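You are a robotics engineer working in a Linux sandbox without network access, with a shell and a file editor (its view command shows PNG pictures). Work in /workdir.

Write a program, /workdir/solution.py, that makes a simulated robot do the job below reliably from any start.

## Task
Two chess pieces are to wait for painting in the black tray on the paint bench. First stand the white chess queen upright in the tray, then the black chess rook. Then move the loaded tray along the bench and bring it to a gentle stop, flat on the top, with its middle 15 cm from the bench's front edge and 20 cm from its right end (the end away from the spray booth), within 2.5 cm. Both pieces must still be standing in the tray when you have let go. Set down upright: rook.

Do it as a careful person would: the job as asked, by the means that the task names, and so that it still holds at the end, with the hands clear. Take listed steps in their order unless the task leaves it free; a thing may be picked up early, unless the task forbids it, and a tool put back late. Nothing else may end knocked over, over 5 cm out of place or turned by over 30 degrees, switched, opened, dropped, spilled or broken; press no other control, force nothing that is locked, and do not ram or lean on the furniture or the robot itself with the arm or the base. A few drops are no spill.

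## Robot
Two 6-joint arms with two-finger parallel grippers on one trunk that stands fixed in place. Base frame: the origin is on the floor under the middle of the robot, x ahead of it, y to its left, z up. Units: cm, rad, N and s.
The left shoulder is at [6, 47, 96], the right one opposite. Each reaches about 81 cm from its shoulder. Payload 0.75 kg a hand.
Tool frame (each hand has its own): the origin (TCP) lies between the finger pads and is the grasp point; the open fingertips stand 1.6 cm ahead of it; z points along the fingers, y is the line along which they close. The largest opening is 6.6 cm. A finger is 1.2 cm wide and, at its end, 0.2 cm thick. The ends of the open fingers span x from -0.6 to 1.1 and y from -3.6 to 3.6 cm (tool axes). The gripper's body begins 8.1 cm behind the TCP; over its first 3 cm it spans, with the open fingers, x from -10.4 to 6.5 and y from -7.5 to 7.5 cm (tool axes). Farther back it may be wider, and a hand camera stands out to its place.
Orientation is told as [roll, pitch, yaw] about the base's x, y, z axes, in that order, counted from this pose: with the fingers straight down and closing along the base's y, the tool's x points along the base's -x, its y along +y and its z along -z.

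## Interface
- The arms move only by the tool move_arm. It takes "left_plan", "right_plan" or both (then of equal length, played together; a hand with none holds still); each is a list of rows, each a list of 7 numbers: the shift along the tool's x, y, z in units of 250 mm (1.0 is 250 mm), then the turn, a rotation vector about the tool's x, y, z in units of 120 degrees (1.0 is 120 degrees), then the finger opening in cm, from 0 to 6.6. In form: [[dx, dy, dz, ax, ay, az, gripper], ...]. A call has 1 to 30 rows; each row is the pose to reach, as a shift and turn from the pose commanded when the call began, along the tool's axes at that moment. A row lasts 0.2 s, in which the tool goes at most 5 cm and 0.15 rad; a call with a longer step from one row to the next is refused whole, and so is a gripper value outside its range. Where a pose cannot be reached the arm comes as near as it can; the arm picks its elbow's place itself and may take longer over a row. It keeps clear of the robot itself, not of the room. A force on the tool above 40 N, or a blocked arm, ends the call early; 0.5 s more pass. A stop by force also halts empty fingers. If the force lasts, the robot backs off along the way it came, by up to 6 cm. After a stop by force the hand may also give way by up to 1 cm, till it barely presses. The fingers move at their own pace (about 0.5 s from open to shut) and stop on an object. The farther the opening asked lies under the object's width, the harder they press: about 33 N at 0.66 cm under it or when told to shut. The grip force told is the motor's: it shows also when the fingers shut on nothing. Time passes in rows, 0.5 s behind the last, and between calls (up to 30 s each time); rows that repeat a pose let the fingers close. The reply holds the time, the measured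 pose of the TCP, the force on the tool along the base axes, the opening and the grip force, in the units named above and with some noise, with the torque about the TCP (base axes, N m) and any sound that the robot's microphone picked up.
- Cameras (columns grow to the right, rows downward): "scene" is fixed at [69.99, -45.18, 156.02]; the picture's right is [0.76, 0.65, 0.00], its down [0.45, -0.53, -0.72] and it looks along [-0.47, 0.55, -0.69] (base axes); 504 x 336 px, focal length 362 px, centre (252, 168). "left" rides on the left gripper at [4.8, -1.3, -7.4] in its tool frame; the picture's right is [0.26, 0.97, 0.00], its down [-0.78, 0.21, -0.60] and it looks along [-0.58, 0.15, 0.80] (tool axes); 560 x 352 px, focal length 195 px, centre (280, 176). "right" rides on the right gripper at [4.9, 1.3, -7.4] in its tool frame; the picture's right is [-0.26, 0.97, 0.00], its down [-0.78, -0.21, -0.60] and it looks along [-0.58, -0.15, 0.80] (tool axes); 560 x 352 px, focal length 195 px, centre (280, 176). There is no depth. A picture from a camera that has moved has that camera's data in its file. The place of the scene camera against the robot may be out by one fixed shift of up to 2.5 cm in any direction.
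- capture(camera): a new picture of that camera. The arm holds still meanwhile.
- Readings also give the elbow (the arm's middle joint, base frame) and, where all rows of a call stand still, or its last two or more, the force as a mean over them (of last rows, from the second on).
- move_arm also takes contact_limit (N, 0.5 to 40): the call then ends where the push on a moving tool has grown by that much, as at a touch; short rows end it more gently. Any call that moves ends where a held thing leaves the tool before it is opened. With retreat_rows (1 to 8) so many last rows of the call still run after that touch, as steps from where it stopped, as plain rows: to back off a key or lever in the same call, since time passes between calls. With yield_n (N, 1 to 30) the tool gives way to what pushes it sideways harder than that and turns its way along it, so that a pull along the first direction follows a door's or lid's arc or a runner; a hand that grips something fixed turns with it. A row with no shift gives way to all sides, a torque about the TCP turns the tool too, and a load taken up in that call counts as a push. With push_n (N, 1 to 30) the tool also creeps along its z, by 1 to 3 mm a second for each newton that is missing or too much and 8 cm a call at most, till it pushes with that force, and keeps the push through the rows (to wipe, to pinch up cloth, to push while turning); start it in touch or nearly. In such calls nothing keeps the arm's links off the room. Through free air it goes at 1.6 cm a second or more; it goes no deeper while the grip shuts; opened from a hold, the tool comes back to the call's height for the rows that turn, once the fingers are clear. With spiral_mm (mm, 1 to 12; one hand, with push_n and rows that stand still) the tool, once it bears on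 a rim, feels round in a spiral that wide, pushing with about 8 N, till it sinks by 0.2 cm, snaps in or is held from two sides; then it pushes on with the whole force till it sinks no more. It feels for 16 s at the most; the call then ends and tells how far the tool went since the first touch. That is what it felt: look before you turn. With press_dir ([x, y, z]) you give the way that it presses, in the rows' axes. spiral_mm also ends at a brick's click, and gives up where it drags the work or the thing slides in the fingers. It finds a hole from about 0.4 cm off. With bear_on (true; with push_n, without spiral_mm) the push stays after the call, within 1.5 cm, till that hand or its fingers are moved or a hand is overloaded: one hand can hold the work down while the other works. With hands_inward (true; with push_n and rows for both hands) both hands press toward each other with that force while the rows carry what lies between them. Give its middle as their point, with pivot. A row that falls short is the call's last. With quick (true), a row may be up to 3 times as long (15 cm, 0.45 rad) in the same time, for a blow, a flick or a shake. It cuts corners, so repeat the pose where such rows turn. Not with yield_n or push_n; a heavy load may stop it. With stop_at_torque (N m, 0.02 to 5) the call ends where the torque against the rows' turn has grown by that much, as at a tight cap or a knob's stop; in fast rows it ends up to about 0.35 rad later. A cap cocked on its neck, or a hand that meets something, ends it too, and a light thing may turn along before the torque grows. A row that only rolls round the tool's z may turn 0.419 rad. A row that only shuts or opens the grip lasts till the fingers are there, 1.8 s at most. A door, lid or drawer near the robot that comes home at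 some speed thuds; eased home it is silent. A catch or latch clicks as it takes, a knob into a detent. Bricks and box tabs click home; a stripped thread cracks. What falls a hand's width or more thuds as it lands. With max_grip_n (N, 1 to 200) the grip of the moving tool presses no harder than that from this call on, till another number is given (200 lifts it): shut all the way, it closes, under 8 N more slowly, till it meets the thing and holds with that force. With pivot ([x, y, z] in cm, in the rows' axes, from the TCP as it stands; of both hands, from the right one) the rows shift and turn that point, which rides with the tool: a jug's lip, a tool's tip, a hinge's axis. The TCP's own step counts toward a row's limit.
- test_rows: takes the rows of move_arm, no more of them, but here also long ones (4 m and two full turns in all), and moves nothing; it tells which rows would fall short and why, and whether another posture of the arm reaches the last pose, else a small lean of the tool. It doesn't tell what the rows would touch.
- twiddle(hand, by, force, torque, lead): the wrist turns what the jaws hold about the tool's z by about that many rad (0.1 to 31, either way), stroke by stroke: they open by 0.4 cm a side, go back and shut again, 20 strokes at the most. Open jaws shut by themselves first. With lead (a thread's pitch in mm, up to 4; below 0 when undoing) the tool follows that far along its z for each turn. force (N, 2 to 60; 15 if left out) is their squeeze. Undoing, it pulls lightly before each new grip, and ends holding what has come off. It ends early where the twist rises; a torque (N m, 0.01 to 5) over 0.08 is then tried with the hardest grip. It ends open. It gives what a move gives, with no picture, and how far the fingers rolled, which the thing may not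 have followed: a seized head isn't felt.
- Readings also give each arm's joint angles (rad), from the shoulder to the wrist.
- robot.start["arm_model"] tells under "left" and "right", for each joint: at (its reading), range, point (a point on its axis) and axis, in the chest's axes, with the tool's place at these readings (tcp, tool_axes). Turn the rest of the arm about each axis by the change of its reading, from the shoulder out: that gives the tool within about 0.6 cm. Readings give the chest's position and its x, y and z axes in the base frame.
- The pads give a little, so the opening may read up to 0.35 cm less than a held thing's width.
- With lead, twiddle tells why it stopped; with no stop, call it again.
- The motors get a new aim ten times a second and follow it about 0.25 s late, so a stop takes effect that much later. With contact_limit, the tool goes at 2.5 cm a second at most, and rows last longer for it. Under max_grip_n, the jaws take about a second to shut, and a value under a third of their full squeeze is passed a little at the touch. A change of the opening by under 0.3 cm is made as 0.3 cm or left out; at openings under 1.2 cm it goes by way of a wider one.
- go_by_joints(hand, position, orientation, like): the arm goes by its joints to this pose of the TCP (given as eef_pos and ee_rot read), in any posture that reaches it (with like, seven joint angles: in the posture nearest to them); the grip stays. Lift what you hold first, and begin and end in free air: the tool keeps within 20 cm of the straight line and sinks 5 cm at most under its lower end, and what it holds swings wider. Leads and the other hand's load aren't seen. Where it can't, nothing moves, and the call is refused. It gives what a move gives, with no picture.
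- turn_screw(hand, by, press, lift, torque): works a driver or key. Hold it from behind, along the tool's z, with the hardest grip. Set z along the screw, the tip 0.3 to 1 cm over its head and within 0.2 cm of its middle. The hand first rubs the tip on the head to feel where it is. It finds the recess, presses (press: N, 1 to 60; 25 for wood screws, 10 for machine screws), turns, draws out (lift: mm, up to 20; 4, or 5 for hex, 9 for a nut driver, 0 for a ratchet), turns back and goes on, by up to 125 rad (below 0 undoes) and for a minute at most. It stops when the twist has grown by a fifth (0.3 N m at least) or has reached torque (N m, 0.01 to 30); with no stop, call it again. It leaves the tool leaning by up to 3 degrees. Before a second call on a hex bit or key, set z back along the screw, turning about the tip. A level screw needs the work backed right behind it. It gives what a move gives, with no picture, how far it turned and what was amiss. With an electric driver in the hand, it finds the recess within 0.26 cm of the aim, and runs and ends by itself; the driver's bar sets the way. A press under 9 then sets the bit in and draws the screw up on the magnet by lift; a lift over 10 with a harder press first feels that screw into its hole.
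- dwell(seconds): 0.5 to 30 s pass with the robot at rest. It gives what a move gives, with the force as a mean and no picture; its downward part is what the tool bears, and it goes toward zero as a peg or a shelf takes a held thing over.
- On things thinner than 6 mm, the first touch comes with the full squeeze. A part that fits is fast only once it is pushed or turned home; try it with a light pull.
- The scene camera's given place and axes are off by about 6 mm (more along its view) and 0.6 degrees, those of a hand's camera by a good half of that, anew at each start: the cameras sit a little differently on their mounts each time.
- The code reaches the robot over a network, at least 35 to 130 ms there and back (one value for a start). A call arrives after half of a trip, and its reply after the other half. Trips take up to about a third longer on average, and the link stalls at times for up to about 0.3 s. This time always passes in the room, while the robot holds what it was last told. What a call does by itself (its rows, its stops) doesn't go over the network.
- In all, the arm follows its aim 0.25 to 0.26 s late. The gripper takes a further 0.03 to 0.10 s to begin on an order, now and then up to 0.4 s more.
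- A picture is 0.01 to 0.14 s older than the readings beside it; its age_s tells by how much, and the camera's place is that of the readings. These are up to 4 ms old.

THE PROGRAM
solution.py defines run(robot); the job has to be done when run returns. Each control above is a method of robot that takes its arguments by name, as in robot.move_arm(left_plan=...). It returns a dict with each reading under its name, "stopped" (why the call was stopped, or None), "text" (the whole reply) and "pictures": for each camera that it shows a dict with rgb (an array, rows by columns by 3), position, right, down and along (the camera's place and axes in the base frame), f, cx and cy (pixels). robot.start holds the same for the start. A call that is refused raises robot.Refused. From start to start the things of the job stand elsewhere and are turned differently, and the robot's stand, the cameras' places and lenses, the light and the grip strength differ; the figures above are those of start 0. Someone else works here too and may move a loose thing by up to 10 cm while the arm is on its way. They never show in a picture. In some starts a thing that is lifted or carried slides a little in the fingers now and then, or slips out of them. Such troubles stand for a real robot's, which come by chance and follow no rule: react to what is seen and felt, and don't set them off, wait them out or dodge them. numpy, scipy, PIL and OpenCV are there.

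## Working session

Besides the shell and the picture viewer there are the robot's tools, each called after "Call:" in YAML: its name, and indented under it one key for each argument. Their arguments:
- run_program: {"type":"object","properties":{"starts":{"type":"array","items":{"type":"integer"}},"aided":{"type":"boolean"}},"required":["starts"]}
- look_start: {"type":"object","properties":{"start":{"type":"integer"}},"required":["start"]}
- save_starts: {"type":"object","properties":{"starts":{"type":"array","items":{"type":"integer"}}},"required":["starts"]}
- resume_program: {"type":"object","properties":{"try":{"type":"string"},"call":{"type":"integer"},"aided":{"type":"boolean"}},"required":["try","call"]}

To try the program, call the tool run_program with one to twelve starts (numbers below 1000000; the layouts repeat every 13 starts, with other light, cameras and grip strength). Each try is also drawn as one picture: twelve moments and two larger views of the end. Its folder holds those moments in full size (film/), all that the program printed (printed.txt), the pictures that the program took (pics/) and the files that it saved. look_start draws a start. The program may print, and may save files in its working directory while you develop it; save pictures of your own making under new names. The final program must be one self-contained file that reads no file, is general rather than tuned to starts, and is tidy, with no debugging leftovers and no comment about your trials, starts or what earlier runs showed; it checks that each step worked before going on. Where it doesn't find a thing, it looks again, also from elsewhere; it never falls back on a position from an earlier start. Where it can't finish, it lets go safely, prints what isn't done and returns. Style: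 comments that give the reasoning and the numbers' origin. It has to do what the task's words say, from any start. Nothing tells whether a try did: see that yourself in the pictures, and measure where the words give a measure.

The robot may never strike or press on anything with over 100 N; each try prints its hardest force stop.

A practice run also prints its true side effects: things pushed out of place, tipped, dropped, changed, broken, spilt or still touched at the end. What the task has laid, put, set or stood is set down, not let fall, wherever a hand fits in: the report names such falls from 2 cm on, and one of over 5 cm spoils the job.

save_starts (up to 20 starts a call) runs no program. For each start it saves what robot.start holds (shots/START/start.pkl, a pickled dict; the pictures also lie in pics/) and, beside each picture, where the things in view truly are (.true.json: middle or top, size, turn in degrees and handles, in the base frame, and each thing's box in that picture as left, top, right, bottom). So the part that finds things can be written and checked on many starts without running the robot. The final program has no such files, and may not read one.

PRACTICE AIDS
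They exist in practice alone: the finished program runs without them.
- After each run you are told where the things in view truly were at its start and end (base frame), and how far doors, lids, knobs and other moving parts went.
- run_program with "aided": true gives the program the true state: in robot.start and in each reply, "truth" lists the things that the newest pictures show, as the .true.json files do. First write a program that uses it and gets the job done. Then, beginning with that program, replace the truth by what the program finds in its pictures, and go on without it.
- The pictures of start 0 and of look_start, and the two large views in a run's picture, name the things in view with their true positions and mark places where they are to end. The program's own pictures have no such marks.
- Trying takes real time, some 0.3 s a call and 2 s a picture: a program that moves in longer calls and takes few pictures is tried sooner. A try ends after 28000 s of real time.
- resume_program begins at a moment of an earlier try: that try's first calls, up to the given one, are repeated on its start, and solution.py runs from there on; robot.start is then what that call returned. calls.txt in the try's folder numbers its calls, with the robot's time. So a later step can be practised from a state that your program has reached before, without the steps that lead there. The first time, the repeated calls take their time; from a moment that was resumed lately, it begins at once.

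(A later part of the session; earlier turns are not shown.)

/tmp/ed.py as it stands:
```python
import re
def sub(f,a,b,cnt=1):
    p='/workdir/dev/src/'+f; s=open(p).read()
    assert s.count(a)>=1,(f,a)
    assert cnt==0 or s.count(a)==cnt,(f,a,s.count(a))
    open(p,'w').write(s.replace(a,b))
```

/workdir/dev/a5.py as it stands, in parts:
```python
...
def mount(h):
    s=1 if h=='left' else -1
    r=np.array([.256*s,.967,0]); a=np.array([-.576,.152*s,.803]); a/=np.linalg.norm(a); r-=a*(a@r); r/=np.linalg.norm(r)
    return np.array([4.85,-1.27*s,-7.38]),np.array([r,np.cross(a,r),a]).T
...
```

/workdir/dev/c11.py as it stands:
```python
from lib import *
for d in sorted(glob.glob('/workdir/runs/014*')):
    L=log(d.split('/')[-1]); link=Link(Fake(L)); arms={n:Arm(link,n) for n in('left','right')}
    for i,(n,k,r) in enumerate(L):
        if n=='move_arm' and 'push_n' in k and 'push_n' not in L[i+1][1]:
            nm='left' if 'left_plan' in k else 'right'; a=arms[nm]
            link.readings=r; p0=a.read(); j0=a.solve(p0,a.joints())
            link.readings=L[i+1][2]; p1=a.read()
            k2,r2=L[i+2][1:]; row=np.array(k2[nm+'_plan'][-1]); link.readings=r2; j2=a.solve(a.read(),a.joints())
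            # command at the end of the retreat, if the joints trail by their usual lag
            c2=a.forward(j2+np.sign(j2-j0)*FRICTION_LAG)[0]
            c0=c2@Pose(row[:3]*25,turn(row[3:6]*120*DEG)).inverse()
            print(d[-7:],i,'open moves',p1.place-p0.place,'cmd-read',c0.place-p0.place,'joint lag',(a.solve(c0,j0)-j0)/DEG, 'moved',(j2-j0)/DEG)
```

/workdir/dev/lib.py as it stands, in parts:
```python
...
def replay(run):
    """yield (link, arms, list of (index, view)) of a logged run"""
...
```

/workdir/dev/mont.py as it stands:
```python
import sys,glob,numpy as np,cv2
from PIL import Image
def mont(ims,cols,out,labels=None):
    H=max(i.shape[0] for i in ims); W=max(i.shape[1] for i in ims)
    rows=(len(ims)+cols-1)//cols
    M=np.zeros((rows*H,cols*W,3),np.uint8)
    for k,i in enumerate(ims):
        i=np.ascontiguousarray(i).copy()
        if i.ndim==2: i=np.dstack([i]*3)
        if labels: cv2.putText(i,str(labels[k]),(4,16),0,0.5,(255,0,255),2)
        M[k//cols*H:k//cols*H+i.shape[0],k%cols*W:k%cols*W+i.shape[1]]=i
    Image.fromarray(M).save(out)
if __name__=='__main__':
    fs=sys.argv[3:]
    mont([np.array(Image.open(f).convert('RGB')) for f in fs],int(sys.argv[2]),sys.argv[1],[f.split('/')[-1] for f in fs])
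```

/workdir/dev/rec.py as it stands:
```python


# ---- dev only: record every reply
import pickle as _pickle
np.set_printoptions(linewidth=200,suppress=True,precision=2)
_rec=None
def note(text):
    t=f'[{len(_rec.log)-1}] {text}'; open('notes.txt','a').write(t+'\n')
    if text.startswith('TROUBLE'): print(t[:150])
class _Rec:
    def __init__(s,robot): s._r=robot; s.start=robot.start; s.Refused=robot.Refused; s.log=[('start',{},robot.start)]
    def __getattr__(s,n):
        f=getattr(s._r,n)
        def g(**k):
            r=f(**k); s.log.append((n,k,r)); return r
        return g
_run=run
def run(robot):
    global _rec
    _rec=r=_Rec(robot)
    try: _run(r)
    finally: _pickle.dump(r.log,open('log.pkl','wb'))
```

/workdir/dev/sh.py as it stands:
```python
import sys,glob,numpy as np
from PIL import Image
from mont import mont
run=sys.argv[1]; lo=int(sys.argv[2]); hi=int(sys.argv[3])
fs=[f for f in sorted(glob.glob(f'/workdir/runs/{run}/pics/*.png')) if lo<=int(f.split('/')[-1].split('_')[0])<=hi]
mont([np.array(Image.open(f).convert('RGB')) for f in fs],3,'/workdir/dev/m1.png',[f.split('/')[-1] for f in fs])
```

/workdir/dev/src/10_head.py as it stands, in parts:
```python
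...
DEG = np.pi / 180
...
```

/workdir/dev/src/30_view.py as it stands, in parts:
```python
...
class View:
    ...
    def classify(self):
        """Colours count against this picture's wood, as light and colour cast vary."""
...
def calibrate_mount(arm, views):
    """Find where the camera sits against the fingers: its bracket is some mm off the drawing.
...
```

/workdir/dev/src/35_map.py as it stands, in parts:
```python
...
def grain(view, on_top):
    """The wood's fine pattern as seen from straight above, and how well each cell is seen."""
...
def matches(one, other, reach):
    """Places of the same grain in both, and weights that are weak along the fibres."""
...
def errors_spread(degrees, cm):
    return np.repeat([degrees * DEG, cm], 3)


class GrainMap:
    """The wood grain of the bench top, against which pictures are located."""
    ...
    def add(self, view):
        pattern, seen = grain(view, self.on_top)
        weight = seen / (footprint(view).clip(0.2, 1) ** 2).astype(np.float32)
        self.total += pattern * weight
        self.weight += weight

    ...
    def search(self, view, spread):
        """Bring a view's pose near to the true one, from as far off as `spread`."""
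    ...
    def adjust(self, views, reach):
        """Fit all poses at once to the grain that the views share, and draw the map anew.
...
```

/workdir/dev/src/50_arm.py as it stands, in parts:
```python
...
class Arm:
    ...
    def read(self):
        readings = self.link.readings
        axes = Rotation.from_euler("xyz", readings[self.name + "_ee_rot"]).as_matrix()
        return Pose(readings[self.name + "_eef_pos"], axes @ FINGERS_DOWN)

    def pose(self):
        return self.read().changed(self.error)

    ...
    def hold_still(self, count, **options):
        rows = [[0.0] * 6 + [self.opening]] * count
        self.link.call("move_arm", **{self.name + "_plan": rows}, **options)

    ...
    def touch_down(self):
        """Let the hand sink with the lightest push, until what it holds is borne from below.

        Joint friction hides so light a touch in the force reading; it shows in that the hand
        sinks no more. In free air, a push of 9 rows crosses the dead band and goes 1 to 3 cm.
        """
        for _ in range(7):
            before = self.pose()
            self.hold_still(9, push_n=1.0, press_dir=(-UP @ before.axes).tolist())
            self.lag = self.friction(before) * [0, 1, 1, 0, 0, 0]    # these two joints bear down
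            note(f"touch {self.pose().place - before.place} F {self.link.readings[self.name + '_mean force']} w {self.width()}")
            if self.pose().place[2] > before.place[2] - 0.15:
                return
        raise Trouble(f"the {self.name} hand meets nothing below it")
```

```bash
cd /workdir/runs; grep -h "touch\|down at\|slid \|at pinch" 015*/notes.txt | cut -c1-90 | head -64; cd ../dev; python3 ev2.py 015; sed -i 's/014\*/015_start3[012]/; s/np.sign(j2-j0)\*FRICTION_LAG/np.sign(j2-j0)*a.friction(p0)/' c11.py; python3 c11.py | cut -c1-100
```

```text
[35] touch [-0.04 -0.01 -0.17] F [1.48, -0.67, 6.53] w 1.73
[36] touch [ 0.02  0.03 -0.44] F [0.18, 0.44, 5.78] w 1.73
[37] touch [ 0.   -0.02 -0.05] F [1.54, -1.07, 6.44] w 1.73
[37] down at [-0.02  0.05 -0.03]
[82] touch [ 0.01 -0.06 -0.25] F [1.23, 2.58, 6.28] w 1.79
[83] touch [ 0.   -0.03 -0.24] F [1.63, 2.63, 6.4] w 1.79
[84] touch [ 0.06  0.07 -0.07] F [-0.65, -0.19, 6.88] w 1.79
[84] down at [0.07 0.12 0.06]
[108] touch [ 0.03  0.   -0.19] F [1.26, -1.07, 6.04] w 1.7
[109] touch [-0.04  0.02 -0.19] F [1.48, -0.96, 6.03] w 1.7
[110] touch [ 0.04  0.01 -0.16] F [1.59, -1.09, 6.42] w 1.7
[111] touch [0.01 0.   0.  ] F [-0.26, -0.21, 6.82] w 1.7
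[111] down at [0.06 0.04 0.08]
[126] at pinch [ 0.19 -0.01 -0.11]
[128] slid [-0.15 -0.01 -0.21] F [-9.5, 18.6, 0.3] w 0.59
[129] touch [ 0.03 -0.17 -0.23] F [-2.43, 7.09, 4.27] w 0.61
[130] touch [ 0.04 -0.03 -0.01] F [-0.96, 3.7, 6.37] w 0.61
[37] touch [ 0.03 -0.01 -0.22] F [1.27, -1.24, 6.42] w 1.66
[38] touch [ 0.03 -0.01 -0.23] F [1.27, -1.23, 6.5] w 1.66
[39] touch [-0.01  0.04 -0.33] F [1.38, -1.57, 6.38] w 1.66
[40] touch [ 0.07 -0.05 -0.17] F [1.11, -1.51, 6.83] w 1.66
[41] touch [0.01 0.   0.  ] F [1.12, -1.97, 6.77] w 1.66
[41] down at [0.18 0.02 0.05]
[65] touch [ 0.01  0.05 -0.16] F [1.32, -0.83, 6.09] w 1.73
[66] touch [ 0.06  0.03 -0.44] F [0.78, -0.26, 5.97] w 1.73
[67] touch [ 0.   -0.01 -0.44] F [0.53, 0.19, 5.85] w 1.73
[68] touch [ 0.06 -0.02 -0.02] F [0.12, 0.25, 6.25] w 1.73
[68] down at [ 0.18  0.15 -0.31]
[84] at pinch [0.32 0.01 0.05]
[85] slid [-0.14  0.21 -0.26] F [-9.2, 20.3, 0.0] w 0.62
[86] touch [ 0.07 -0.16 -0.03] F [-4.83, 10.44, 4.38] w 0.62
[35] touch [-0.02 -0.01 -0.38] F [3.67, 3.72, 6.76] w 1.75
[36] touch [ 0.01  0.03 -0.36] F [3.19, 3.69, 6.6] w 1.75
[37] touch [ 0.01  0.01 -0.01] F [2.65, 3.17, 7.5] w 1.75
[37] down at [0.13 0.05 0.01]
[59] touch [ 0.03  0.02 -0.37] F [0.44, -0.89, 5.8] w 1.6
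[60] touch [ 0.04 -0.01 -0.13] F [0.32, -0.58, 5.87] w 1.6
[60] down at [ 0.08 -0.07  0.35]
[84] touch [-0.04 -0.01 -0.18] F [3.1, 2.98, 6.56] w 1.57
[85] touch [ 0.02  0.01 -0.18] F [2.97, 3.07, 6.54] w 1.57
[86] touch [-0.05  0.   -0.38] F [2.12, 2.97, 6.13] w 1.57
[87] touch [ 0.06  0.04 -0.01] F [2.38, 2.63, 7.33] w 1.57
[87] down at [-0.1   0.13  0.06]
[111] touch [ 0.01  0.   -0.4 ] F [0.81, -0.34, 5.83] w 1.62
[112] touch [ 0.01 -0.02  0.  ] F [0.93, -0.35, 6.41] w 1.62
[112] down at [0.   0.07 0.26]
[127] at pinch [ 0.23 -0.06 -0.04]
[128] slid [-0.07  0.3  -0.19] F [-12.7, 24.0, 1.1] w 0.6
[129] touch [0. 0. 0.] F [-2.04, 5.95, 6.02] w 0.6
[35] touch [-0.03  0.04 -0.15] F [1.58, -1.12, 7.32] w 1.67
[35] down at [-0.09  0.01  0.37]
[87] touch [ 0.01 -0.02 -0.21] F [2.18, -1.2, 7.59] w 1.74
[88] touch [ 0.03 -0.01 -0.17] F [2.17, -1.03, 7.42] w 1.74
[89] touch [-0.04  0.01 -0.25] F [2.47, -1.07, 7.27] w 1.74
[90] touch [ 0.03 -0.02 -0.13] F [1.98, -0.8, 7.72] w 1.74
[90] down at [ 0.09 -0.01 -0.12]
[105] at pinch [ 0.11  0.02 -0.28]
[106] slid [-0.03  0.15 -0.26] F [-7.0, 17.2, -1.1] w 0.62
[107] touch [ 0.06 -0.08 -0.03] F [-6.82, 14.85, 3.18] w 0.62
[36] touch [ 0.01 -0.02 -0.27] F [-0.33, 0.58, 6.12] w 1.6
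[37] touch [ 0.02  0.   -0.15] F [0.23, 0.14, 7.45] w 1.6
[38] touch [ 0.03 -0.05 -0.09] F [0.39, 0.22, 7.57] w 1.6
[38] down at [ 0.18 -0.08  0.06]
[62] touch [ 0.01  0.03 -0.25] F [0.65, 0.77, 7.01] w 1.76
015_start27 145 [49]  rook [ 49.7 -12.8  92.3]->[ 49.2 -20.   92.3] hand 8 t112.7; [50]  rook [ 49.2 -20.   92.3]->[ 49.1 -21.9  92.3] hand 10 t114.1
015_start29 101 [34] queen slid [ 0.   0.3 -0.4]; [62]  rook slid [ 0.4 -0.6  0.1]
015_start30 144 
015_start31 122 [49]  rook [41.8  1.8 92.3]->[33.4 -1.5 92.3] hand 2 t107.1
015_start32 97 
015_start34 119 [25]  rook [35.9  1.8 92.3]->[40.4 -0.5 92.3] hand 8 t60.9
015_start35 122 [49]  rook [36.5 -6.7 92.3]->[31.  -5.7 92.3] hand 8 t112.6
015_start36 98 
start30 37 open moves [-0.03  0.04  0.  ] cmd-read [-0.18 -0.19 -1.34] joint lag [-0.01  0.92  0.54 
start30 60 open moves [ 0.02  0.02 -0.01] cmd-read [-0.33  0.02 -1.33] joint lag [ 0.03  0.96  0.59 
start30 87 open moves [ 0.12 -0.07  0.  ] cmd-read [-0.23 -0.16 -1.26] joint lag [ 0.06  0.95  0.24 
start30 112 open moves [ 0.    0.   -0.02] cmd-read [-0.18  0.15 -1.34] joint lag [-0.08  1.06  0.67
start30 129 open moves [-0.33 -0.26 -0.38] cmd-read [-0.56 -0.14 -2.1 ] joint lag [ 0.44  1.58  0.47
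start31 35 open moves [-0.02  0.02  0.  ] cmd-read [-0.08  0.29 -0.72] joint lag [-0.04  0.6   0.33 
start31 90 open moves [-0.03  0.01  0.  ] cmd-read [-0.34  0.12 -0.87] joint lag [ 0.18  0.73  0.52 
start31 107 open moves [ 0.01  0.   -0.01] cmd-read [-0.23 -0.05 -1.42] joint lag [ 0.25  1.58  0.08
start32 38 open moves [-0.02  0.01 -0.04] cmd-read [-0.25 -0.06 -0.6 ] joint lag [ 0.18  0.5   0.65 
start32 64 open moves [ 0.01 -0.04 -0.08] cmd-read [-0.17 -0.03 -0.56] joint lag [ 0.27  0.42  0.72 
start32 82 open moves [-0.02 -0.06 -0.17] cmd-read [-0.26  0.07 -1.33] joint lag [ 0.28  1.25  0.48 
```

```bash
cd /workdir/dev; cat > /tmp/e3.py <<'EOF'
exec(open('/tmp/ed.py').read())
sub('50_arm.py','''        """Let the hand sink with the lightest push, until what it holds is borne from below.

        Joint friction hides so light a touch in the force reading; it shows in that the hand
        sinks no more. In free air, a push of 9 rows crosses the dead band and goes 1 to 3 cm.
        """
        for _ in range(7):
            before = self.pose()
            self.hold_still(9, push_n=1.0,''','''        """Let the hand sink with a light push, until what it holds is borne from below.

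        Joint friction hides so light a touch in the force reading; it shows in that the hand
        sinks no more. Under 3 N, the push is too weak to get past that friction surely.
        """
        for _ in range(8):
            before = self.pose()
            self.hold_still(9, push_n=3.0,''')
sub('50_arm.py','before.place[2] - 0.15','before.place[2] - 0.1')
EOF
python3 /tmp/e3.py; cat src/*.py rec.py > ../solution.py; df -h /workdir | tail -1; du -sh /workdir/runs
```

```text
/dev/vda        252G  3.8G   78G   5% /
1.6G	/workdir/runs
```

Call:
run_program:
  starts: [1001,2003,3005,4007,5009,6011,7013,8015,9017,10019,11021,12023]
  aided: true

```text
start 1001: the program ran to its end; ended at 209 s after 93 calls; force stops 0; side effects: none; picture: runs/016_start1001/film.png
truly, at the start (base frame, cm): printed queen middle [25.6, 10.1, 92.9], turned -157.0 degrees; vat top [45.9, 12.9, 90.4], turned 90.0 degrees; printed rook middle [42.1, -10.7, 92.3], turned 168.0 degrees; resin vat middle [45.9, 12.9, 91.5], turned 90.0 degrees; paint bench front top top [38.5, 12.5, 90.0], turned -90.0 degrees; printed mount middle [40.5, -19.5, 91.0], turned 90.0 degrees; sponge middle [57.0, -10.0, 91.6]; paint bench second drawer middle [45.0, 7.3, 76.8], slid to 0.0 (shut 0.0, open 36.0)
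truly, at the end (base frame, cm): printed queen middle [41.0, -7.0, 93.3], turned -132.0 degrees; vat top [39.9, -5.3, 90.4], turned 91.0 degrees; printed rook middle [40.5, -1.3, 92.7], turned -170.0 degrees; resin vat middle [39.9, -5.3, 91.5], turned 91.0 degrees; paint bench front top top [38.5, 12.5, 90.0], turned -90.0 degrees; printed mount middle [40.5, -19.5, 91.0], turned 90.0 degrees
truly, parts that move: paint bench second drawer slides from 0 (shut) to 360 (open) mm: 0 at the start, 0 to 0 on the way, 0 at the end; spray cleaner trigger turns from 0 (shut) to 20 (open) degrees: -0 at the start, -0 to -0 on the way, -0 at the end

start 2003: the program ran to its end; ended at 256 s after 119 calls; force stops 0; side effects: none; picture: runs/016_start2003/film.png
truly, at the start (base frame, cm): printed queen middle [53.9, 1.7, 92.9], turned 86.0 degrees; vat top [48.9, 18.6, 90.4], turned 90.0 degrees; printed rook middle [49.7, -12.8, 92.3], turned 139.0 degrees; resin vat middle [48.9, 18.6, 91.5], turned 90.0 degrees; paint bench front top top [43.5, 12.5, 90.0], turned -90.0 degrees; printed mount middle [55.0, -19.5, 91.0], turned 90.0 degrees; sponge middle [62.0, -10.0, 91.6]; paint bench second drawer middle [50.0, 7.3, 76.8], slid to 0.0 (shut 0.0, open 36.0)
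truly, at the end (base frame, cm): printed queen middle [44.6, -7.5, 93.3], turned 98.0 degrees; vat top [44.3, -5.1, 90.4], turned 89.0 degrees; printed rook middle [44.4, -2.2, 92.7], turned 153.0 degrees; resin vat middle [44.3, -5.1, 91.5], turned 89.0 degrees; paint bench front top top [43.5, 12.5, 90.0], turned -90.0 degrees; printed mount middle [55.0, -19.5, 91.0], turned 90.0 degrees
truly, parts that move: paint bench second drawer slides from 0 (shut) to 360 (open) mm: 0 at the start, 0 to 0 on the way, 0 at the end; spray cleaner trigger turns from 0 (shut) to 20 (open) degrees: -0 at the start, -0 to -0 on the way, -0 at the end

start 3005: the program ran to its end; ended at 223 s after 97 calls; force stops 0; side effects: none; picture: runs/016_start3005/film.png
truly, at the start (base frame, cm): printed queen middle [33.5, -6.6, 92.9], turned -172.0 degrees; vat top [34.5, 23.3, 90.4], turned 90.0 degrees; printed rook middle [36.8, -13.1, 92.3], turned -138.0 degrees; resin vat middle [34.5, 23.3, 91.5], turned 90.0 degrees; paint bench front top top [38.5, 7.5, 90.0], turned -90.0 degrees; printed mount middle [48.3, -24.5, 91.0], turned 90.0 degrees; sponge middle [57.0, -15.0, 91.6]; paint bench second drawer middle [45.0, 2.3, 76.8], slid to 0.0 (shut 0.0, open 36.0)
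truly, at the end (base frame, cm): printed queen middle [37.1, -11.7, 93.3], turned -174.0 degrees; vat top [39.1, -9.8, 90.4], turned 86.0 degrees; printed rook middle [38.8, -6.4, 92.7], turned -142.0 degrees; resin vat middle [39.1, -9.8, 91.5], turned 86.0 degrees; paint bench front top top [38.5, 7.5, 90.0], turned -90.0 degrees; printed mount middle [48.3, -24.5, 91.0], turned 90.0 degrees; spray booth power switch middle [54.9, 52.0, 120.9], turned to -11.0 degrees (shut -11.0, open 11.0); sponge middle [57.0, -15.0, 91.6]
truly, parts that move: paint bench second drawer slides from 0 (shut) to 360 (open) mm: 0 at the start, 0 to 0 on the way, 0 at the end; spray booth power switch turns from -11 (shut) to 11 (open) degrees: -11 at the start, -11 to -11 on the way, -11 at the end; spray cleaner trigger turns from 0 (shut) to 20 (open) degrees: -0 at the start, -0 to -0 on the way, -0 at the end; paint bench first drawer slides from 0 (shut) to 360 (open) mm: 0 at the start, 0 to 0 on the way, 0 at the end

start 4007: the program ran to its end; ended at 197 s after 95 calls; force stops 0; side effects: none; picture: runs/016_start4007/film.png
truly, at the start (base frame, cm): printed queen middle [41.1, -1.9, 92.9], turned -42.0 degrees; vat top [48.2, 10.3, 90.4], turned 90.0 degrees; printed rook middle [41.6, -8.3, 92.3], turned -168.0 degrees; resin vat middle [48.2, 10.3, 91.5], turned 90.0 degrees; paint bench front top top [43.5, 12.5, 90.0], turned -90.0 degrees; printed mount middle [55.0, -19.5, 91.0], turned 90.0 degrees; sponge middle [62.0, -10.0, 91.6]; paint bench second drawer middle [50.0, 7.3, 76.8], slid to 0.0 (shut 0.0, open 36.0)
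truly, at the end (base frame, cm): printed queen middle [44.7, -7.3, 93.3], turned -15.0 degrees; vat top [44.6, -4.9, 90.4], turned 90.0 degrees; printed rook middle [44.8, -2.4, 92.7], turned 177.0 degrees; resin vat middle [44.6, -4.9, 91.5], turned 90.0 degrees; paint bench front top top [43.5, 12.5, 90.0], turned -90.0 degrees; printed mount middle [55.0, -19.5, 91.0], turned 90.0 degrees
truly, parts that move: paint bench second drawer slides from 0 (shut) to 360 (open) mm: 0 at the start, 0 to 0 on the way, 0 at the end; spray cleaner trigger turns from 0 (shut) to 20 (open) degrees: -0 at the start, -0 to -0 on the way, -0 at the end

start 5009: the program ran to its end; ended at 376 s after 171 calls; force stops 0; side effects: none; picture: runs/016_start5009/film.png
truly, at the start (base frame, cm): printed queen middle [50.4, -11.2, 92.9], turned 128.0 degrees; vat top [49.6, 12.4, 90.4], turned 90.0 degrees; printed rook middle [63.0, -6.3, 92.3], turned 163.0 degrees; resin vat middle [49.6, 12.4, 91.5], turned 90.0 degrees; paint bench front top top [48.5, 7.5, 90.0], turned -90.0 degrees; printed mount middle [60.2, -24.5, 91.0], turned 90.0 degrees; sponge middle [67.0, -15.0, 91.6]
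truly, at the end (base frame, cm): printed queen middle [49.3, -11.5, 93.3], turned 155.0 degrees; vat top [49.2, -9.2, 90.4], turned 87.0 degrees; printed rook middle [49.9, -6.7, 92.7], turned -174.0 degrees; resin vat middle [49.2, -9.2, 91.5], turned 87.0 degrees; paint bench front top top [48.5, 7.5, 90.0], turned -90.0 degrees; printed mount middle [60.2, -24.5, 91.0], turned 90.0 degrees
truly, parts that move: paint bench second drawer slides from 0 (shut) to 360 (open) mm: 0 at the start, 0 to 0 on the way, 0 at the end; spray booth power switch turns from -11 (shut) to 11 (open) degrees: -11 at the start, -11 to -11 on the way, -11 at the end; spray cleaner trigger turns from 0 (shut) to 20 (open) degrees: -0 at the start, -0 to -0 on the way, -0 at the end
[75] TROUBLE the rook is not where it was

start 6011: the program ran to its end; ended at 200 s after 93 calls; force stops 0; side effects: none; picture: runs/016_start6011/film.png
truly, at the start (base frame, cm): printed queen middle [48.4, 9.4, 92.9], turned -46.0 degrees; vat top [38.4, 18.6, 90.4], turned 90.0 degrees; printed rook middle [41.8, 1.8, 92.3], turned 151.0 degrees; resin vat middle [38.4, 18.6, 91.5], turned 90.0 degrees; paint bench front top top [38.5, 17.5, 90.0], turned -90.0 degrees; printed mount middle [52.4, -14.5, 91.0], turned 90.0 degrees; sponge middle [57.0, -5.0, 91.6]; paint bench second drawer middle [45.0, 12.3, 76.8], slid to 0.0 (shut 0.0, open 36.0)
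truly, at the end (base frame, cm): printed queen middle [39.0, -2.8, 93.3], turned -53.0 degrees; vat top [39.4, 0.0, 90.4], turned 88.0 degrees; printed rook middle [39.5, 3.1, 92.7], turned 149.0 degrees; resin vat middle [39.4, 0.0, 91.5], turned 88.0 degrees; paint bench front top top [38.5, 17.5, 90.0], turned -90.0 degrees; printed mount middle [52.4, -14.5, 91.0], turned 90.0 degrees
truly, parts that move: paint bench second drawer slides from 0 (shut) to 360 (open) mm: 0 at the start, 0 to 0 on the way, 0 at the end; spray cleaner trigger turns from 0 (shut) to 20 (open) degrees: -0 at the start, -0 to -0 on the way, -0 at the end

start 7013: the program ran to its end; ended at 205 s after 95 calls; force stops 0; side effects: none; picture: runs/016_start7013/film.png
truly, at the start (base frame, cm): printed queen middle [46.5, 1.0, 92.9], turned -115.0 degrees; vat top [35.9, 32.6, 90.4], turned 90.0 degrees; printed rook middle [41.6, 0.7, 92.3], turned 82.0 degrees; resin vat middle [35.9, 32.6, 91.5], turned 90.0 degrees; paint bench front top top [38.5, 17.5, 90.0], turned -90.0 degrees; printed mount middle [50.5, -14.5, 91.0], turned 90.0 degrees; sponge middle [57.0, -5.0, 91.6]; paint bench second drawer middle [45.0, 12.3, 76.8], slid to 0.0 (shut 0.0, open 36.0)
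truly, at the end (base frame, cm): printed queen middle [37.7, -2.7, 93.3], turned -141.0 degrees; vat top [38.7, 0.0, 90.4], turned 88.0 degrees; printed rook middle [38.9, 3.3, 92.7], turned 95.0 degrees; resin vat middle [38.7, 0.0, 91.5], turned 88.0 degrees; paint bench front top top [38.5, 17.5, 90.0], turned -90.0 degrees; printed mount middle [50.5, -14.5, 91.0], turned 90.0 degrees; spray booth power switch middle [54.9, 62.0, 120.9], turned to -11.0 degrees (shut -11.0, open 11.0)
truly, parts that move: paint bench second drawer slides from 0 (shut) to 360 (open) mm: 0 at the start, 0 to 0 on the way, 0 at the end; spray booth power switch turns from -11 (shut) to 11 (open) degrees: -11 at the start, -11 to -11 on the way, -11 at the end; spray cleaner trigger turns from 0 (shut) to 20 (open) degrees: -0 at the start, -0 to -0 on the way, -0 at the end

start 8015: the program ran to its end; ended at 298 s after 136 calls; force stops 0; side effects: none; picture: runs/016_start8015/film.png
truly, at the start (base frame, cm): printed queen middle [51.1, 6.6, 92.9], turned 75.0 degrees; vat top [39.9, 34.1, 90.4], turned 90.0 degrees; printed rook middle [43.7, -16.0, 92.3], turned 48.0 degrees; resin vat middle [39.9, 34.1, 91.5], turned 90.0 degrees; paint bench front top top [38.5, 17.5, 90.0], turned -90.0 degrees; printed mount middle [50.3, -14.5, 91.0], turned 90.0 degrees; sponge middle [57.0, -5.0, 91.6]; paint bench second drawer middle [45.0, 12.3, 76.8], slid to 0.0 (shut 0.0, open 36.0)
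truly, at the end (base frame, cm): printed queen middle [39.2, -2.2, 93.3], turned 84.0 degrees; vat top [39.5, -0.3, 90.4], turned 87.0 degrees; printed rook middle [39.9, 3.4, 92.7], turned 60.0 degrees; resin vat middle [39.5, -0.3, 91.5], turned 87.0 degrees; paint bench front top top [38.5, 17.5, 90.0], turned -90.0 degrees; printed mount middle [50.3, -14.5, 91.0], turned 90.0 degrees; spray booth power switch middle [54.9, 62.0, 120.9], turned to -11.0 degrees (shut -11.0, open 11.0)
truly, parts that move: paint bench second drawer slides from 0 (shut) to 360 (open) mm: 0 at the start, 0 to 0 on the way, 0 at the end; spray booth power switch turns from -11 (shut) to 11 (open) degrees: -11 at the start, -11 to -11 on the way, -11 at the end; spray cleaner trigger turns from 0 (shut) to 20 (open) degrees: -0 at the start, -0 to -0 on the way, -0 at the end

start 9017: the program ran to its end; ended at 233 s after 98 calls; force stops 0; side effects: none; picture: runs/016_start9017/film.png
truly, at the start (base frame, cm): printed queen middle [37.2, -3.0, 92.9], turned 116.0 degrees; vat top [55.4, 13.9, 90.4], turned 90.0 degrees; printed rook middle [35.9, 1.8, 92.3], turned 131.0 degrees; resin vat middle [55.4, 13.9, 91.5], turned 90.0 degrees; paint bench front top top [48.5, 12.5, 90.0], turned -90.0 degrees; printed mount middle [48.7, -19.5, 91.0], turned 90.0 degrees; sponge middle [67.0, -10.0, 91.6]; paint bench second drawer middle [55.0, 7.3, 76.8], slid to 0.0 (shut 0.0, open 36.0)
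truly, at the end (base frame, cm): printed queen middle [49.4, -7.3, 93.3], turned 147.0 degrees; vat top [49.3, -4.9, 90.4], turned 90.0 degrees; printed rook middle [49.7, -2.4, 92.7], turned 131.0 degrees; resin vat middle [49.3, -4.9, 91.5], turned 90.0 degrees; paint bench front top top [48.5, 12.5, 90.0], turned -90.0 degrees; printed mount middle [48.7, -19.5, 91.0], turned 90.0 degrees
truly, parts that move: paint bench second drawer slides from 0 (shut) to 360 (open) mm: 0 at the start, 0 to 0 on the way, 0 at the end; spray cleaner trigger turns from 0 (shut) to 20 (open) degrees: -0 at the start, -0 to -0 on the way, -0 at the end

start 10019: the program ran to its end; ended at 208 s after 92 calls; force stops 0; side effects: none; picture: runs/016_start10019/film.png
truly, at the start (base frame, cm): printed queen middle [42.6, -2.3, 92.9], turned -33.0 degrees; vat top [35.2, 17.2, 90.4], turned 90.0 degrees; printed rook middle [36.5, -6.7, 92.3], turned -69.0 degrees; resin vat middle [35.2, 17.2, 91.5], turned 90.0 degrees; paint bench front top top [38.5, 12.5, 90.0], turned -90.0 degrees; printed mount middle [48.3, -19.5, 91.0], turned 90.0 degrees; sponge middle [57.0, -10.0, 91.6]; paint bench second drawer middle [45.0, 7.3, 76.8], slid to 0.0 (shut 0.0, open 36.0)
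truly, at the end (base frame, cm): printed queen middle [39.2, -8.0, 93.3], turned -18.0 degrees; vat top [39.4, -5.5, 90.4], turned 90.0 degrees; printed rook middle [39.3, -2.8, 92.7], turned -70.0 degrees; resin vat middle [39.4, -5.5, 91.5], turned 90.0 degrees; paint bench front top top [38.5, 12.5, 90.0], turned -90.0 degrees; printed mount middle [48.3, -19.5, 91.0], turned 90.0 degrees
truly, parts that move: paint bench second drawer slides from 0 (shut) to 360 (open) mm: 0 at the start, 0 to 0 on the way, 0 at the end; spray cleaner trigger turns from 0 (shut) to 20 (open) degrees: -0 at the start, -0 to -0 on the way, -0 at the end

start 11021: the program ran to its end; ended at 206 s after 95 calls; force stops 0; side effects: none; picture: runs/016_start11021/film.png
truly, at the start (base frame, cm): printed queen middle [45.2, -3.1, 92.9], turned 69.0 degrees; vat top [50.8, 16.5, 90.4], turned 90.0 degrees; printed rook middle [52.6, 3.6, 92.3], turned -6.0 degrees; resin vat middle [50.8, 16.5, 91.5], turned 90.0 degrees; paint bench front top top [38.5, 12.5, 90.0], turned -90.0 degrees; printed mount middle [52.0, -19.5, 91.0], turned 90.0 degrees; sponge middle [57.0, -10.0, 91.6]; paint bench second drawer middle [45.0, 7.3, 76.8], slid to 0.0 (shut 0.0, open 36.0)
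truly, at the end (base frame, cm): printed queen middle [39.4, -8.1, 93.3], turned 71.0 degrees; vat top [39.5, -5.5, 90.4], turned 89.0 degrees; printed rook middle [39.7, -2.7, 92.7], turned -37.0 degrees; resin vat middle [39.5, -5.5, 91.5], turned 89.0 degrees; paint bench front top top [38.5, 12.5, 90.0], turned -90.0 degrees; printed mount middle [52.0, -19.5, 91.0], turned 90.0 degrees
truly, parts that move: paint bench second drawer slides from 0 (shut) to 360 (open) mm: 0 at the start, 0 to 0 on the way, 0 at the end; spray cleaner trigger turns from 0 (shut) to 20 (open) degrees: -0 at the start, -0 to -0 on the way, -0 at the end

start 12023: the program ran to its end; ended at 701 s after 258 calls; force stops 0; side effects: none; picture: runs/016_start12023/film.png
truly, at the start (base frame, cm): printed queen middle [40.1, -2.9, 92.9], turned -21.0 degrees; vat top [57.1, 13.7, 90.4], turned 90.0 degrees; printed rook middle [45.7, -5.7, 92.3], turned 76.0 degrees; resin vat middle [57.1, 13.7, 91.5], turned 90.0 degrees; paint bench front top top [43.5, 12.5, 90.0], turned -90.0 degrees; printed mount middle [56.1, -19.5, 91.0], turned 90.0 degrees; sponge middle [62.0, -10.0, 91.6]; paint bench second drawer middle [50.0, 7.3, 76.8], slid to 0.0 (shut 0.0, open 36.0)
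truly, at the end (base frame, cm): printed queen middle [40.1, -2.9, 92.9], turned -21.0 degrees; vat top [57.1, 13.7, 90.4], turned 90.0 degrees; printed rook middle [45.7, -5.7, 92.3], turned 76.0 degrees; resin vat middle [57.1, 13.7, 91.5], turned 90.0 degrees; paint bench front top top [43.5, 12.5, 90.0], turned -90.0 degrees; printed mount middle [56.1, -19.5, 91.0], turned 90.0 degrees
truly, parts that move: paint bench second drawer slides from 0 (shut) to 360 (open) mm: 0 at the start, 0 to 0 on the way, 0 at the end; spray cleaner trigger turns from 0 (shut) to 20 (open) degrees: -0 at the start, -0 to -0 on the way, -0 at the end
[38] TROUBLE the robot refused a move (row 18 steps farther than a row can; nothing moved)
[73] TROUBLE the robot refused a move (row 13 steps farther than a row can; nothing moved)
[107] TROUBLE the robot refused a move (row 12 steps farther than a row can; nothing moved)
[143] TROUBLE the robot refused a move (row 11 steps farther than a row can; nothing moved)
[188] TROUBLE the tray is not to be seen
[219] TROUBLE the robot refused a move (row 18 steps farther than a row can; nothing moved)
[250] TROUBLE the robot refused a move (row 18 steps farther than a row can; nothing moved)
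Not done: stand the queen in the tray.
Not done: stand the rook in the tray.
Not done: move the tray to its place.
```

```bash
cd /workdir/runs; head -40 016_start12023/notes.txt | cut -c1-170; cd ../dev; python3 ev2.py 016; python3 sh.py 016_start12023 0 38
```

```text
[24] corner [ 26.13 -26.49  90.  ] 1.8
[24] find tray [28.87 12.7  91.5 ] axis [0. 0. 1.] 0.21 shown 1.42
[24]   hypothesis 0 [ 84.89 -22.56  92.9 ] 0.51 shown 1.09
[24]   hypothesis 95 [ 84.41 -22.11  91.18] 0.50 shown 2.14
[24]   hypothesis 60 [ 80.54 -20.43  91.97] 0.51 shown 2.85
[24] find queen [ 84.89 -22.56  92.9 ] axis [0. 0. 1.] 0.51 shown 1.09
[24]   hypothesis 0 [31.14  4.53 92.3 ] 0.23 shown 2.05
[24]   hypothesis 95 [31.59  4.46 91.12] 0.22 shown 2.33
[24]   hypothesis 60 [31.88  9.78 92.19] 0.21 shown 2.27
[24] find rook [31.14  4.53 92.3 ] axis [0. 0. 1.] 0.23 shown 2.05
[26] look right agree 103 d [ 0.43 -0.52  0.08] [-1.14 -0.26  0.06]
[28] look right agree 92 d [-1.2   0.89  0.42] [-0.21  0.12 -0.64]
[30] look right agree 47 d [-0.67  0.69 -0.52] [-0.36  0.04 -0.42]
[30] find tray [50.52 11.23 91.5 ] axis [0. 0. 1.] 0.34 shown 7.07
[30]   hypothesis 0 [ 84.81 -22.58  92.9 ] 0.52 shown 1.22
[30]   hypothesis 95 [82.23 31.38 91.18] 0.51 shown 2.77
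[30]   hypothesis 60 [ 80.53 -20.53  91.93] 0.51 shown 3.07
[30] find queen [ 84.81 -22.58  92.9 ] axis [0. 0. 1.] 0.52 shown 1.22
[30]   hypothesis 0 [39.23 -7.67 92.3 ] 0.62 shown 7.09
[30]   hypothesis 95 [40.33 -7.09 91.12] 0.28 shown 7.22
[30]   hypothesis 60 [39.27 -7.59 91.61] 0.47 shown 7.07
[30] find rook [39.23 -7.67 92.3 ] axis [0. 0. 1.] 0.62 shown 7.09
[33] look left agree 66 d [-0.29 -0.    0.18] [ 0.58  0.08 -0.06]
[37] find tray [63.14 14.88 91.5 ] axis [0. 0. 1.] 0.41 shown 9.12
[38] TROUBLE the robot refused a move (row 18 steps farther than a row can; nothing moved)
[40] look left agree 177 d [-0.23  0.3  -1.04] [-0.62 -0.13  0.25]
[42] look left agree 186 d [ 0.4  -0.2   0.21] [ 0.7  -0.04 -0.06]
[49] look right agree 134 d [ 0.14  0.3  -0.19] [1.16 0.01 0.66]
[53] look right agree 99 d [-1.06  1.12 -0.67] [-0.86 -0.02 -0.25]
[55] look right agree 121 d [-0.72  1.28 -0.58] [-0.32  0.5  -0.29]
[55] find tray [27.63 14.47 91.5 ] axis [0. 0. 1.] 0.14 shown 1.69
[55] follow queen [-0.01  0.45] 0.44 shown 1.07
[55]   hypothesis 0 [25.93 27.81 92.9 ] 0.40 shown 0.80
[55]   hypothesis 95 [27.33 25.52 91.18] 0.60 shown 1.10
[55]   hypothesis 60 [26.47 26.45 93.72] 0.71 shown 1.08
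[55] find queen [26.47 26.45 93.72] axis [-0.22  0.81  0.55] 0.71 shown 1.08
[55] follow rook [ 0.01 -0.04] 0.51 shown 3.43
[57] look not located
[57] find tray [27.63 14.47 91.5 ] axis [0. 0. 1.] 0.14 shown 1.69
[57] follow queen [0.16 0.36] 0.35 shown 1.33
016_start1001 94 
016_start10019 93 
016_start11021 96 [33] queen slid [-0.4 -0.2 -0.1]
016_start12023 253 
016_start2003 120 
016_start3005 98 [58]  rook tilt 4
016_start4007 96 [33] queen slid [-0.   0.3 -0.3]; [59]  rook slid [ 0.4 -0.8  0.1]
016_start5009 172 [73]  rook [63.  -6.3 92.3]->[60.8 -0.9 92.3] hand 7 t173.4
016_start6011 94 
016_start7013 96 
016_start8015 137 [81]  rook slid [-0.3  0.6 -0.1]
016_start9017 99 
```

View /workdir/dev/m1.png

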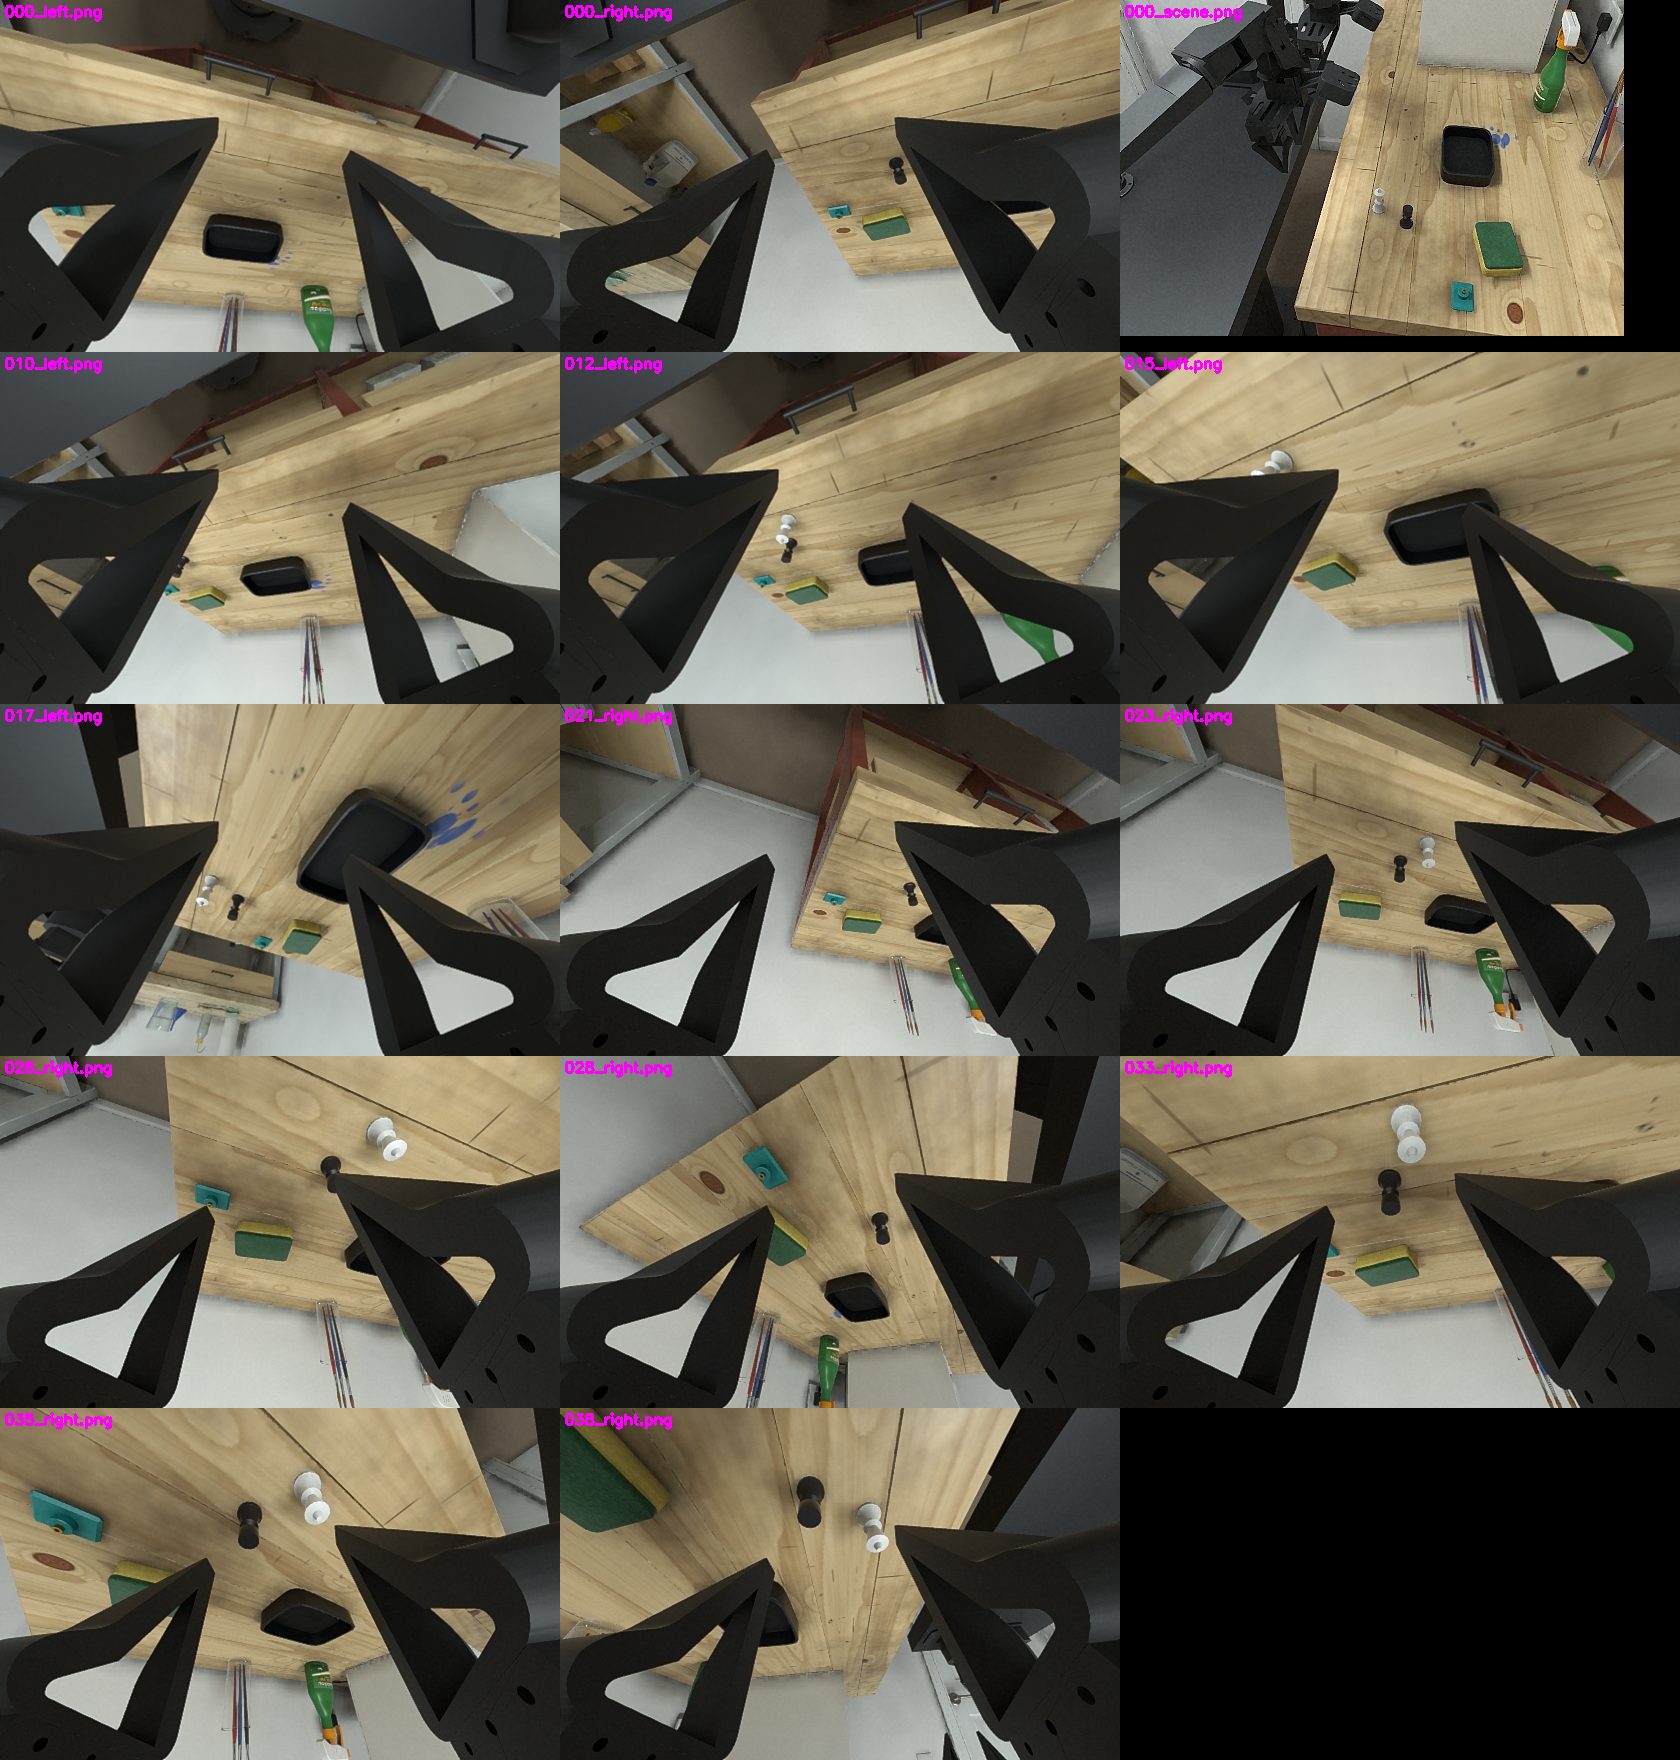

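```bash
cd /workdir/dev; cat > c12.py <<'EOF'
from lib import *
run=sys.argv[1]
L,link,arms,V=replay(run); S=[v for v in V if v.index>0][:8]
for a in arms.values(): calibrate_mount(a,[v for v in S if v.arm is a]); print(a.name,a.mount.place-a.told_mount.place)
for v in S: v.classify()
m=GrainMap()
def show(t):
    print(t)
    for v in S: print('  ',v.index,v.arm.name,v.error[:3]/DEG,v.error[3:])
def pairs():
    g=[grain(v,m.on_top) for v in S]
    print(np.array([[len(list(matches(g[i],g[j],4))) if i!=j else 0 for j in range(8)] for i in range(8)]))
for last, view in zip([None] + S, S):
    known = last is not None and last.arm is view.arm
    if known: view.error = last.error
    m.search(view, errors_spread(2.0, 0.7) if known else errors_spread(4.5, 1.3))
    m.add(view)
show('chain'); pairs()
for reach in (8,4): m.adjust(S,reach)
show('adjusted'); pairs()
EOF
python3 c12.py 016_start12023; python3 c12.py 016_start11021 | tail -17
```

```text
left [-0.31 -0.17  0.11]
right [-0.32  0.43 -0.27]
chain
   8 left [0. 0. 0.] [0. 0. 0.]
   10 left [ 0.01  0.11 -0.53] [ 0.37 -0.01  0.4 ]
   12 left [-0.44 -0.15 -0.16] [ 1.06 -0.38  0.9 ]
   14 left [-0.33 -0.52  0.08] [1.25 0.03 1.43]
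   17 right [-1.63 -1.3   4.44] [-0.41 -4.33 -2.45]
   19 right [-0.8  -1.74  3.74] [-2.52 -5.21 -1.87]
   21 right [-1.53 -1.85  4.44] [-4.27 -4.17 -3.62]
   23 right [-2.83 -0.77  4.13] [-5.   -2.43 -4.39]
[[  0 131  96 105   0   2   2   1]
 [131   0 134  78   0   1   1   0]
 [ 97 133   0  91   0   1   0   2]
 [110  76  91   0   0   1   1   0]
 [  0   0   0   0   0  99  86  80]
 [  1   0   1   0  99   0 100  83]
 [  2   0   0   1  80 101   0  67]
 [  1   3   0   1  79  90  68   0]]
adjusted
   8 left [0.03 2.55 1.38] [4.69 0.92 0.21]
   10 left [0.69 2.37 1.5 ] [5.43 0.93 0.16]
   12 left [-0.03  2.43  1.43] [5.58 1.19 0.12]
   14 left [-0.54  2.53  1.13] [5.5  1.4  0.31]
   17 right [-3.88 -4.32 -2.01] [-4.61 -1.07 -0.8 ]
   19 right [-2.8  -5.01 -2.14] [-4.88 -1.03 -0.84]
   21 right [-4.43 -4.06 -1.98] [-5.7  -1.25 -1.09]
   23 right [-5.64 -2.82 -1.81] [-6.01 -1.09 -1.34]
[[  0 137 103 104   3   5   9   3]
 [138   0 122  85   3   5   6   7]
 [101 123   0  80   1   3   3   5]
 [104  83  81   0   5   6   9   6]
 [  4   5   1   5   0 103 100  85]
 [  6   6   5   7 103   0 129 100]
 [  8   6   2   8  97 129   0  88]
 [  5   8   5   3  88 102  89   0]]
adjusted
   8 left [0.56 0.16 1.61] [ 0.18 -0.18 -0.25]
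   10 left [0.36 0.01 1.6 ] [ 0.27 -0.2  -0.07]
   12 left [0.71 0.21 1.58] [ 0.1  -0.26 -0.19]
   14 left [1.26 0.57 1.5 ] [ 0.02 -0.29 -0.28]
   17 right [ 1.69 -2.41  1.43] [-0.05  0.21 -0.15]
   19 right [ 2.12 -1.94  1.59] [-0.36  0.35 -0.14]
   21 right [ 1.53 -2.55  1.42] [-0.12  0.21 -0.18]
   23 right [ 0.97 -2.65  0.89] [-0.02  0.16 -0.23]
[[  0 141 110  96  68  89  88 104]
 [142   0 158  92  90 112 105 118]
 [110 158   0  76  76 113  95  99]
 [ 96  91  76   0  82  82  97 109]
 [ 69  88  74  82   0 106  98 105]
 [ 87 111 113  82 104   0 131 105]
 [ 88 104  96  98 100 134   0  91]
 [104 119 100 107 106 106  90   0]]
```

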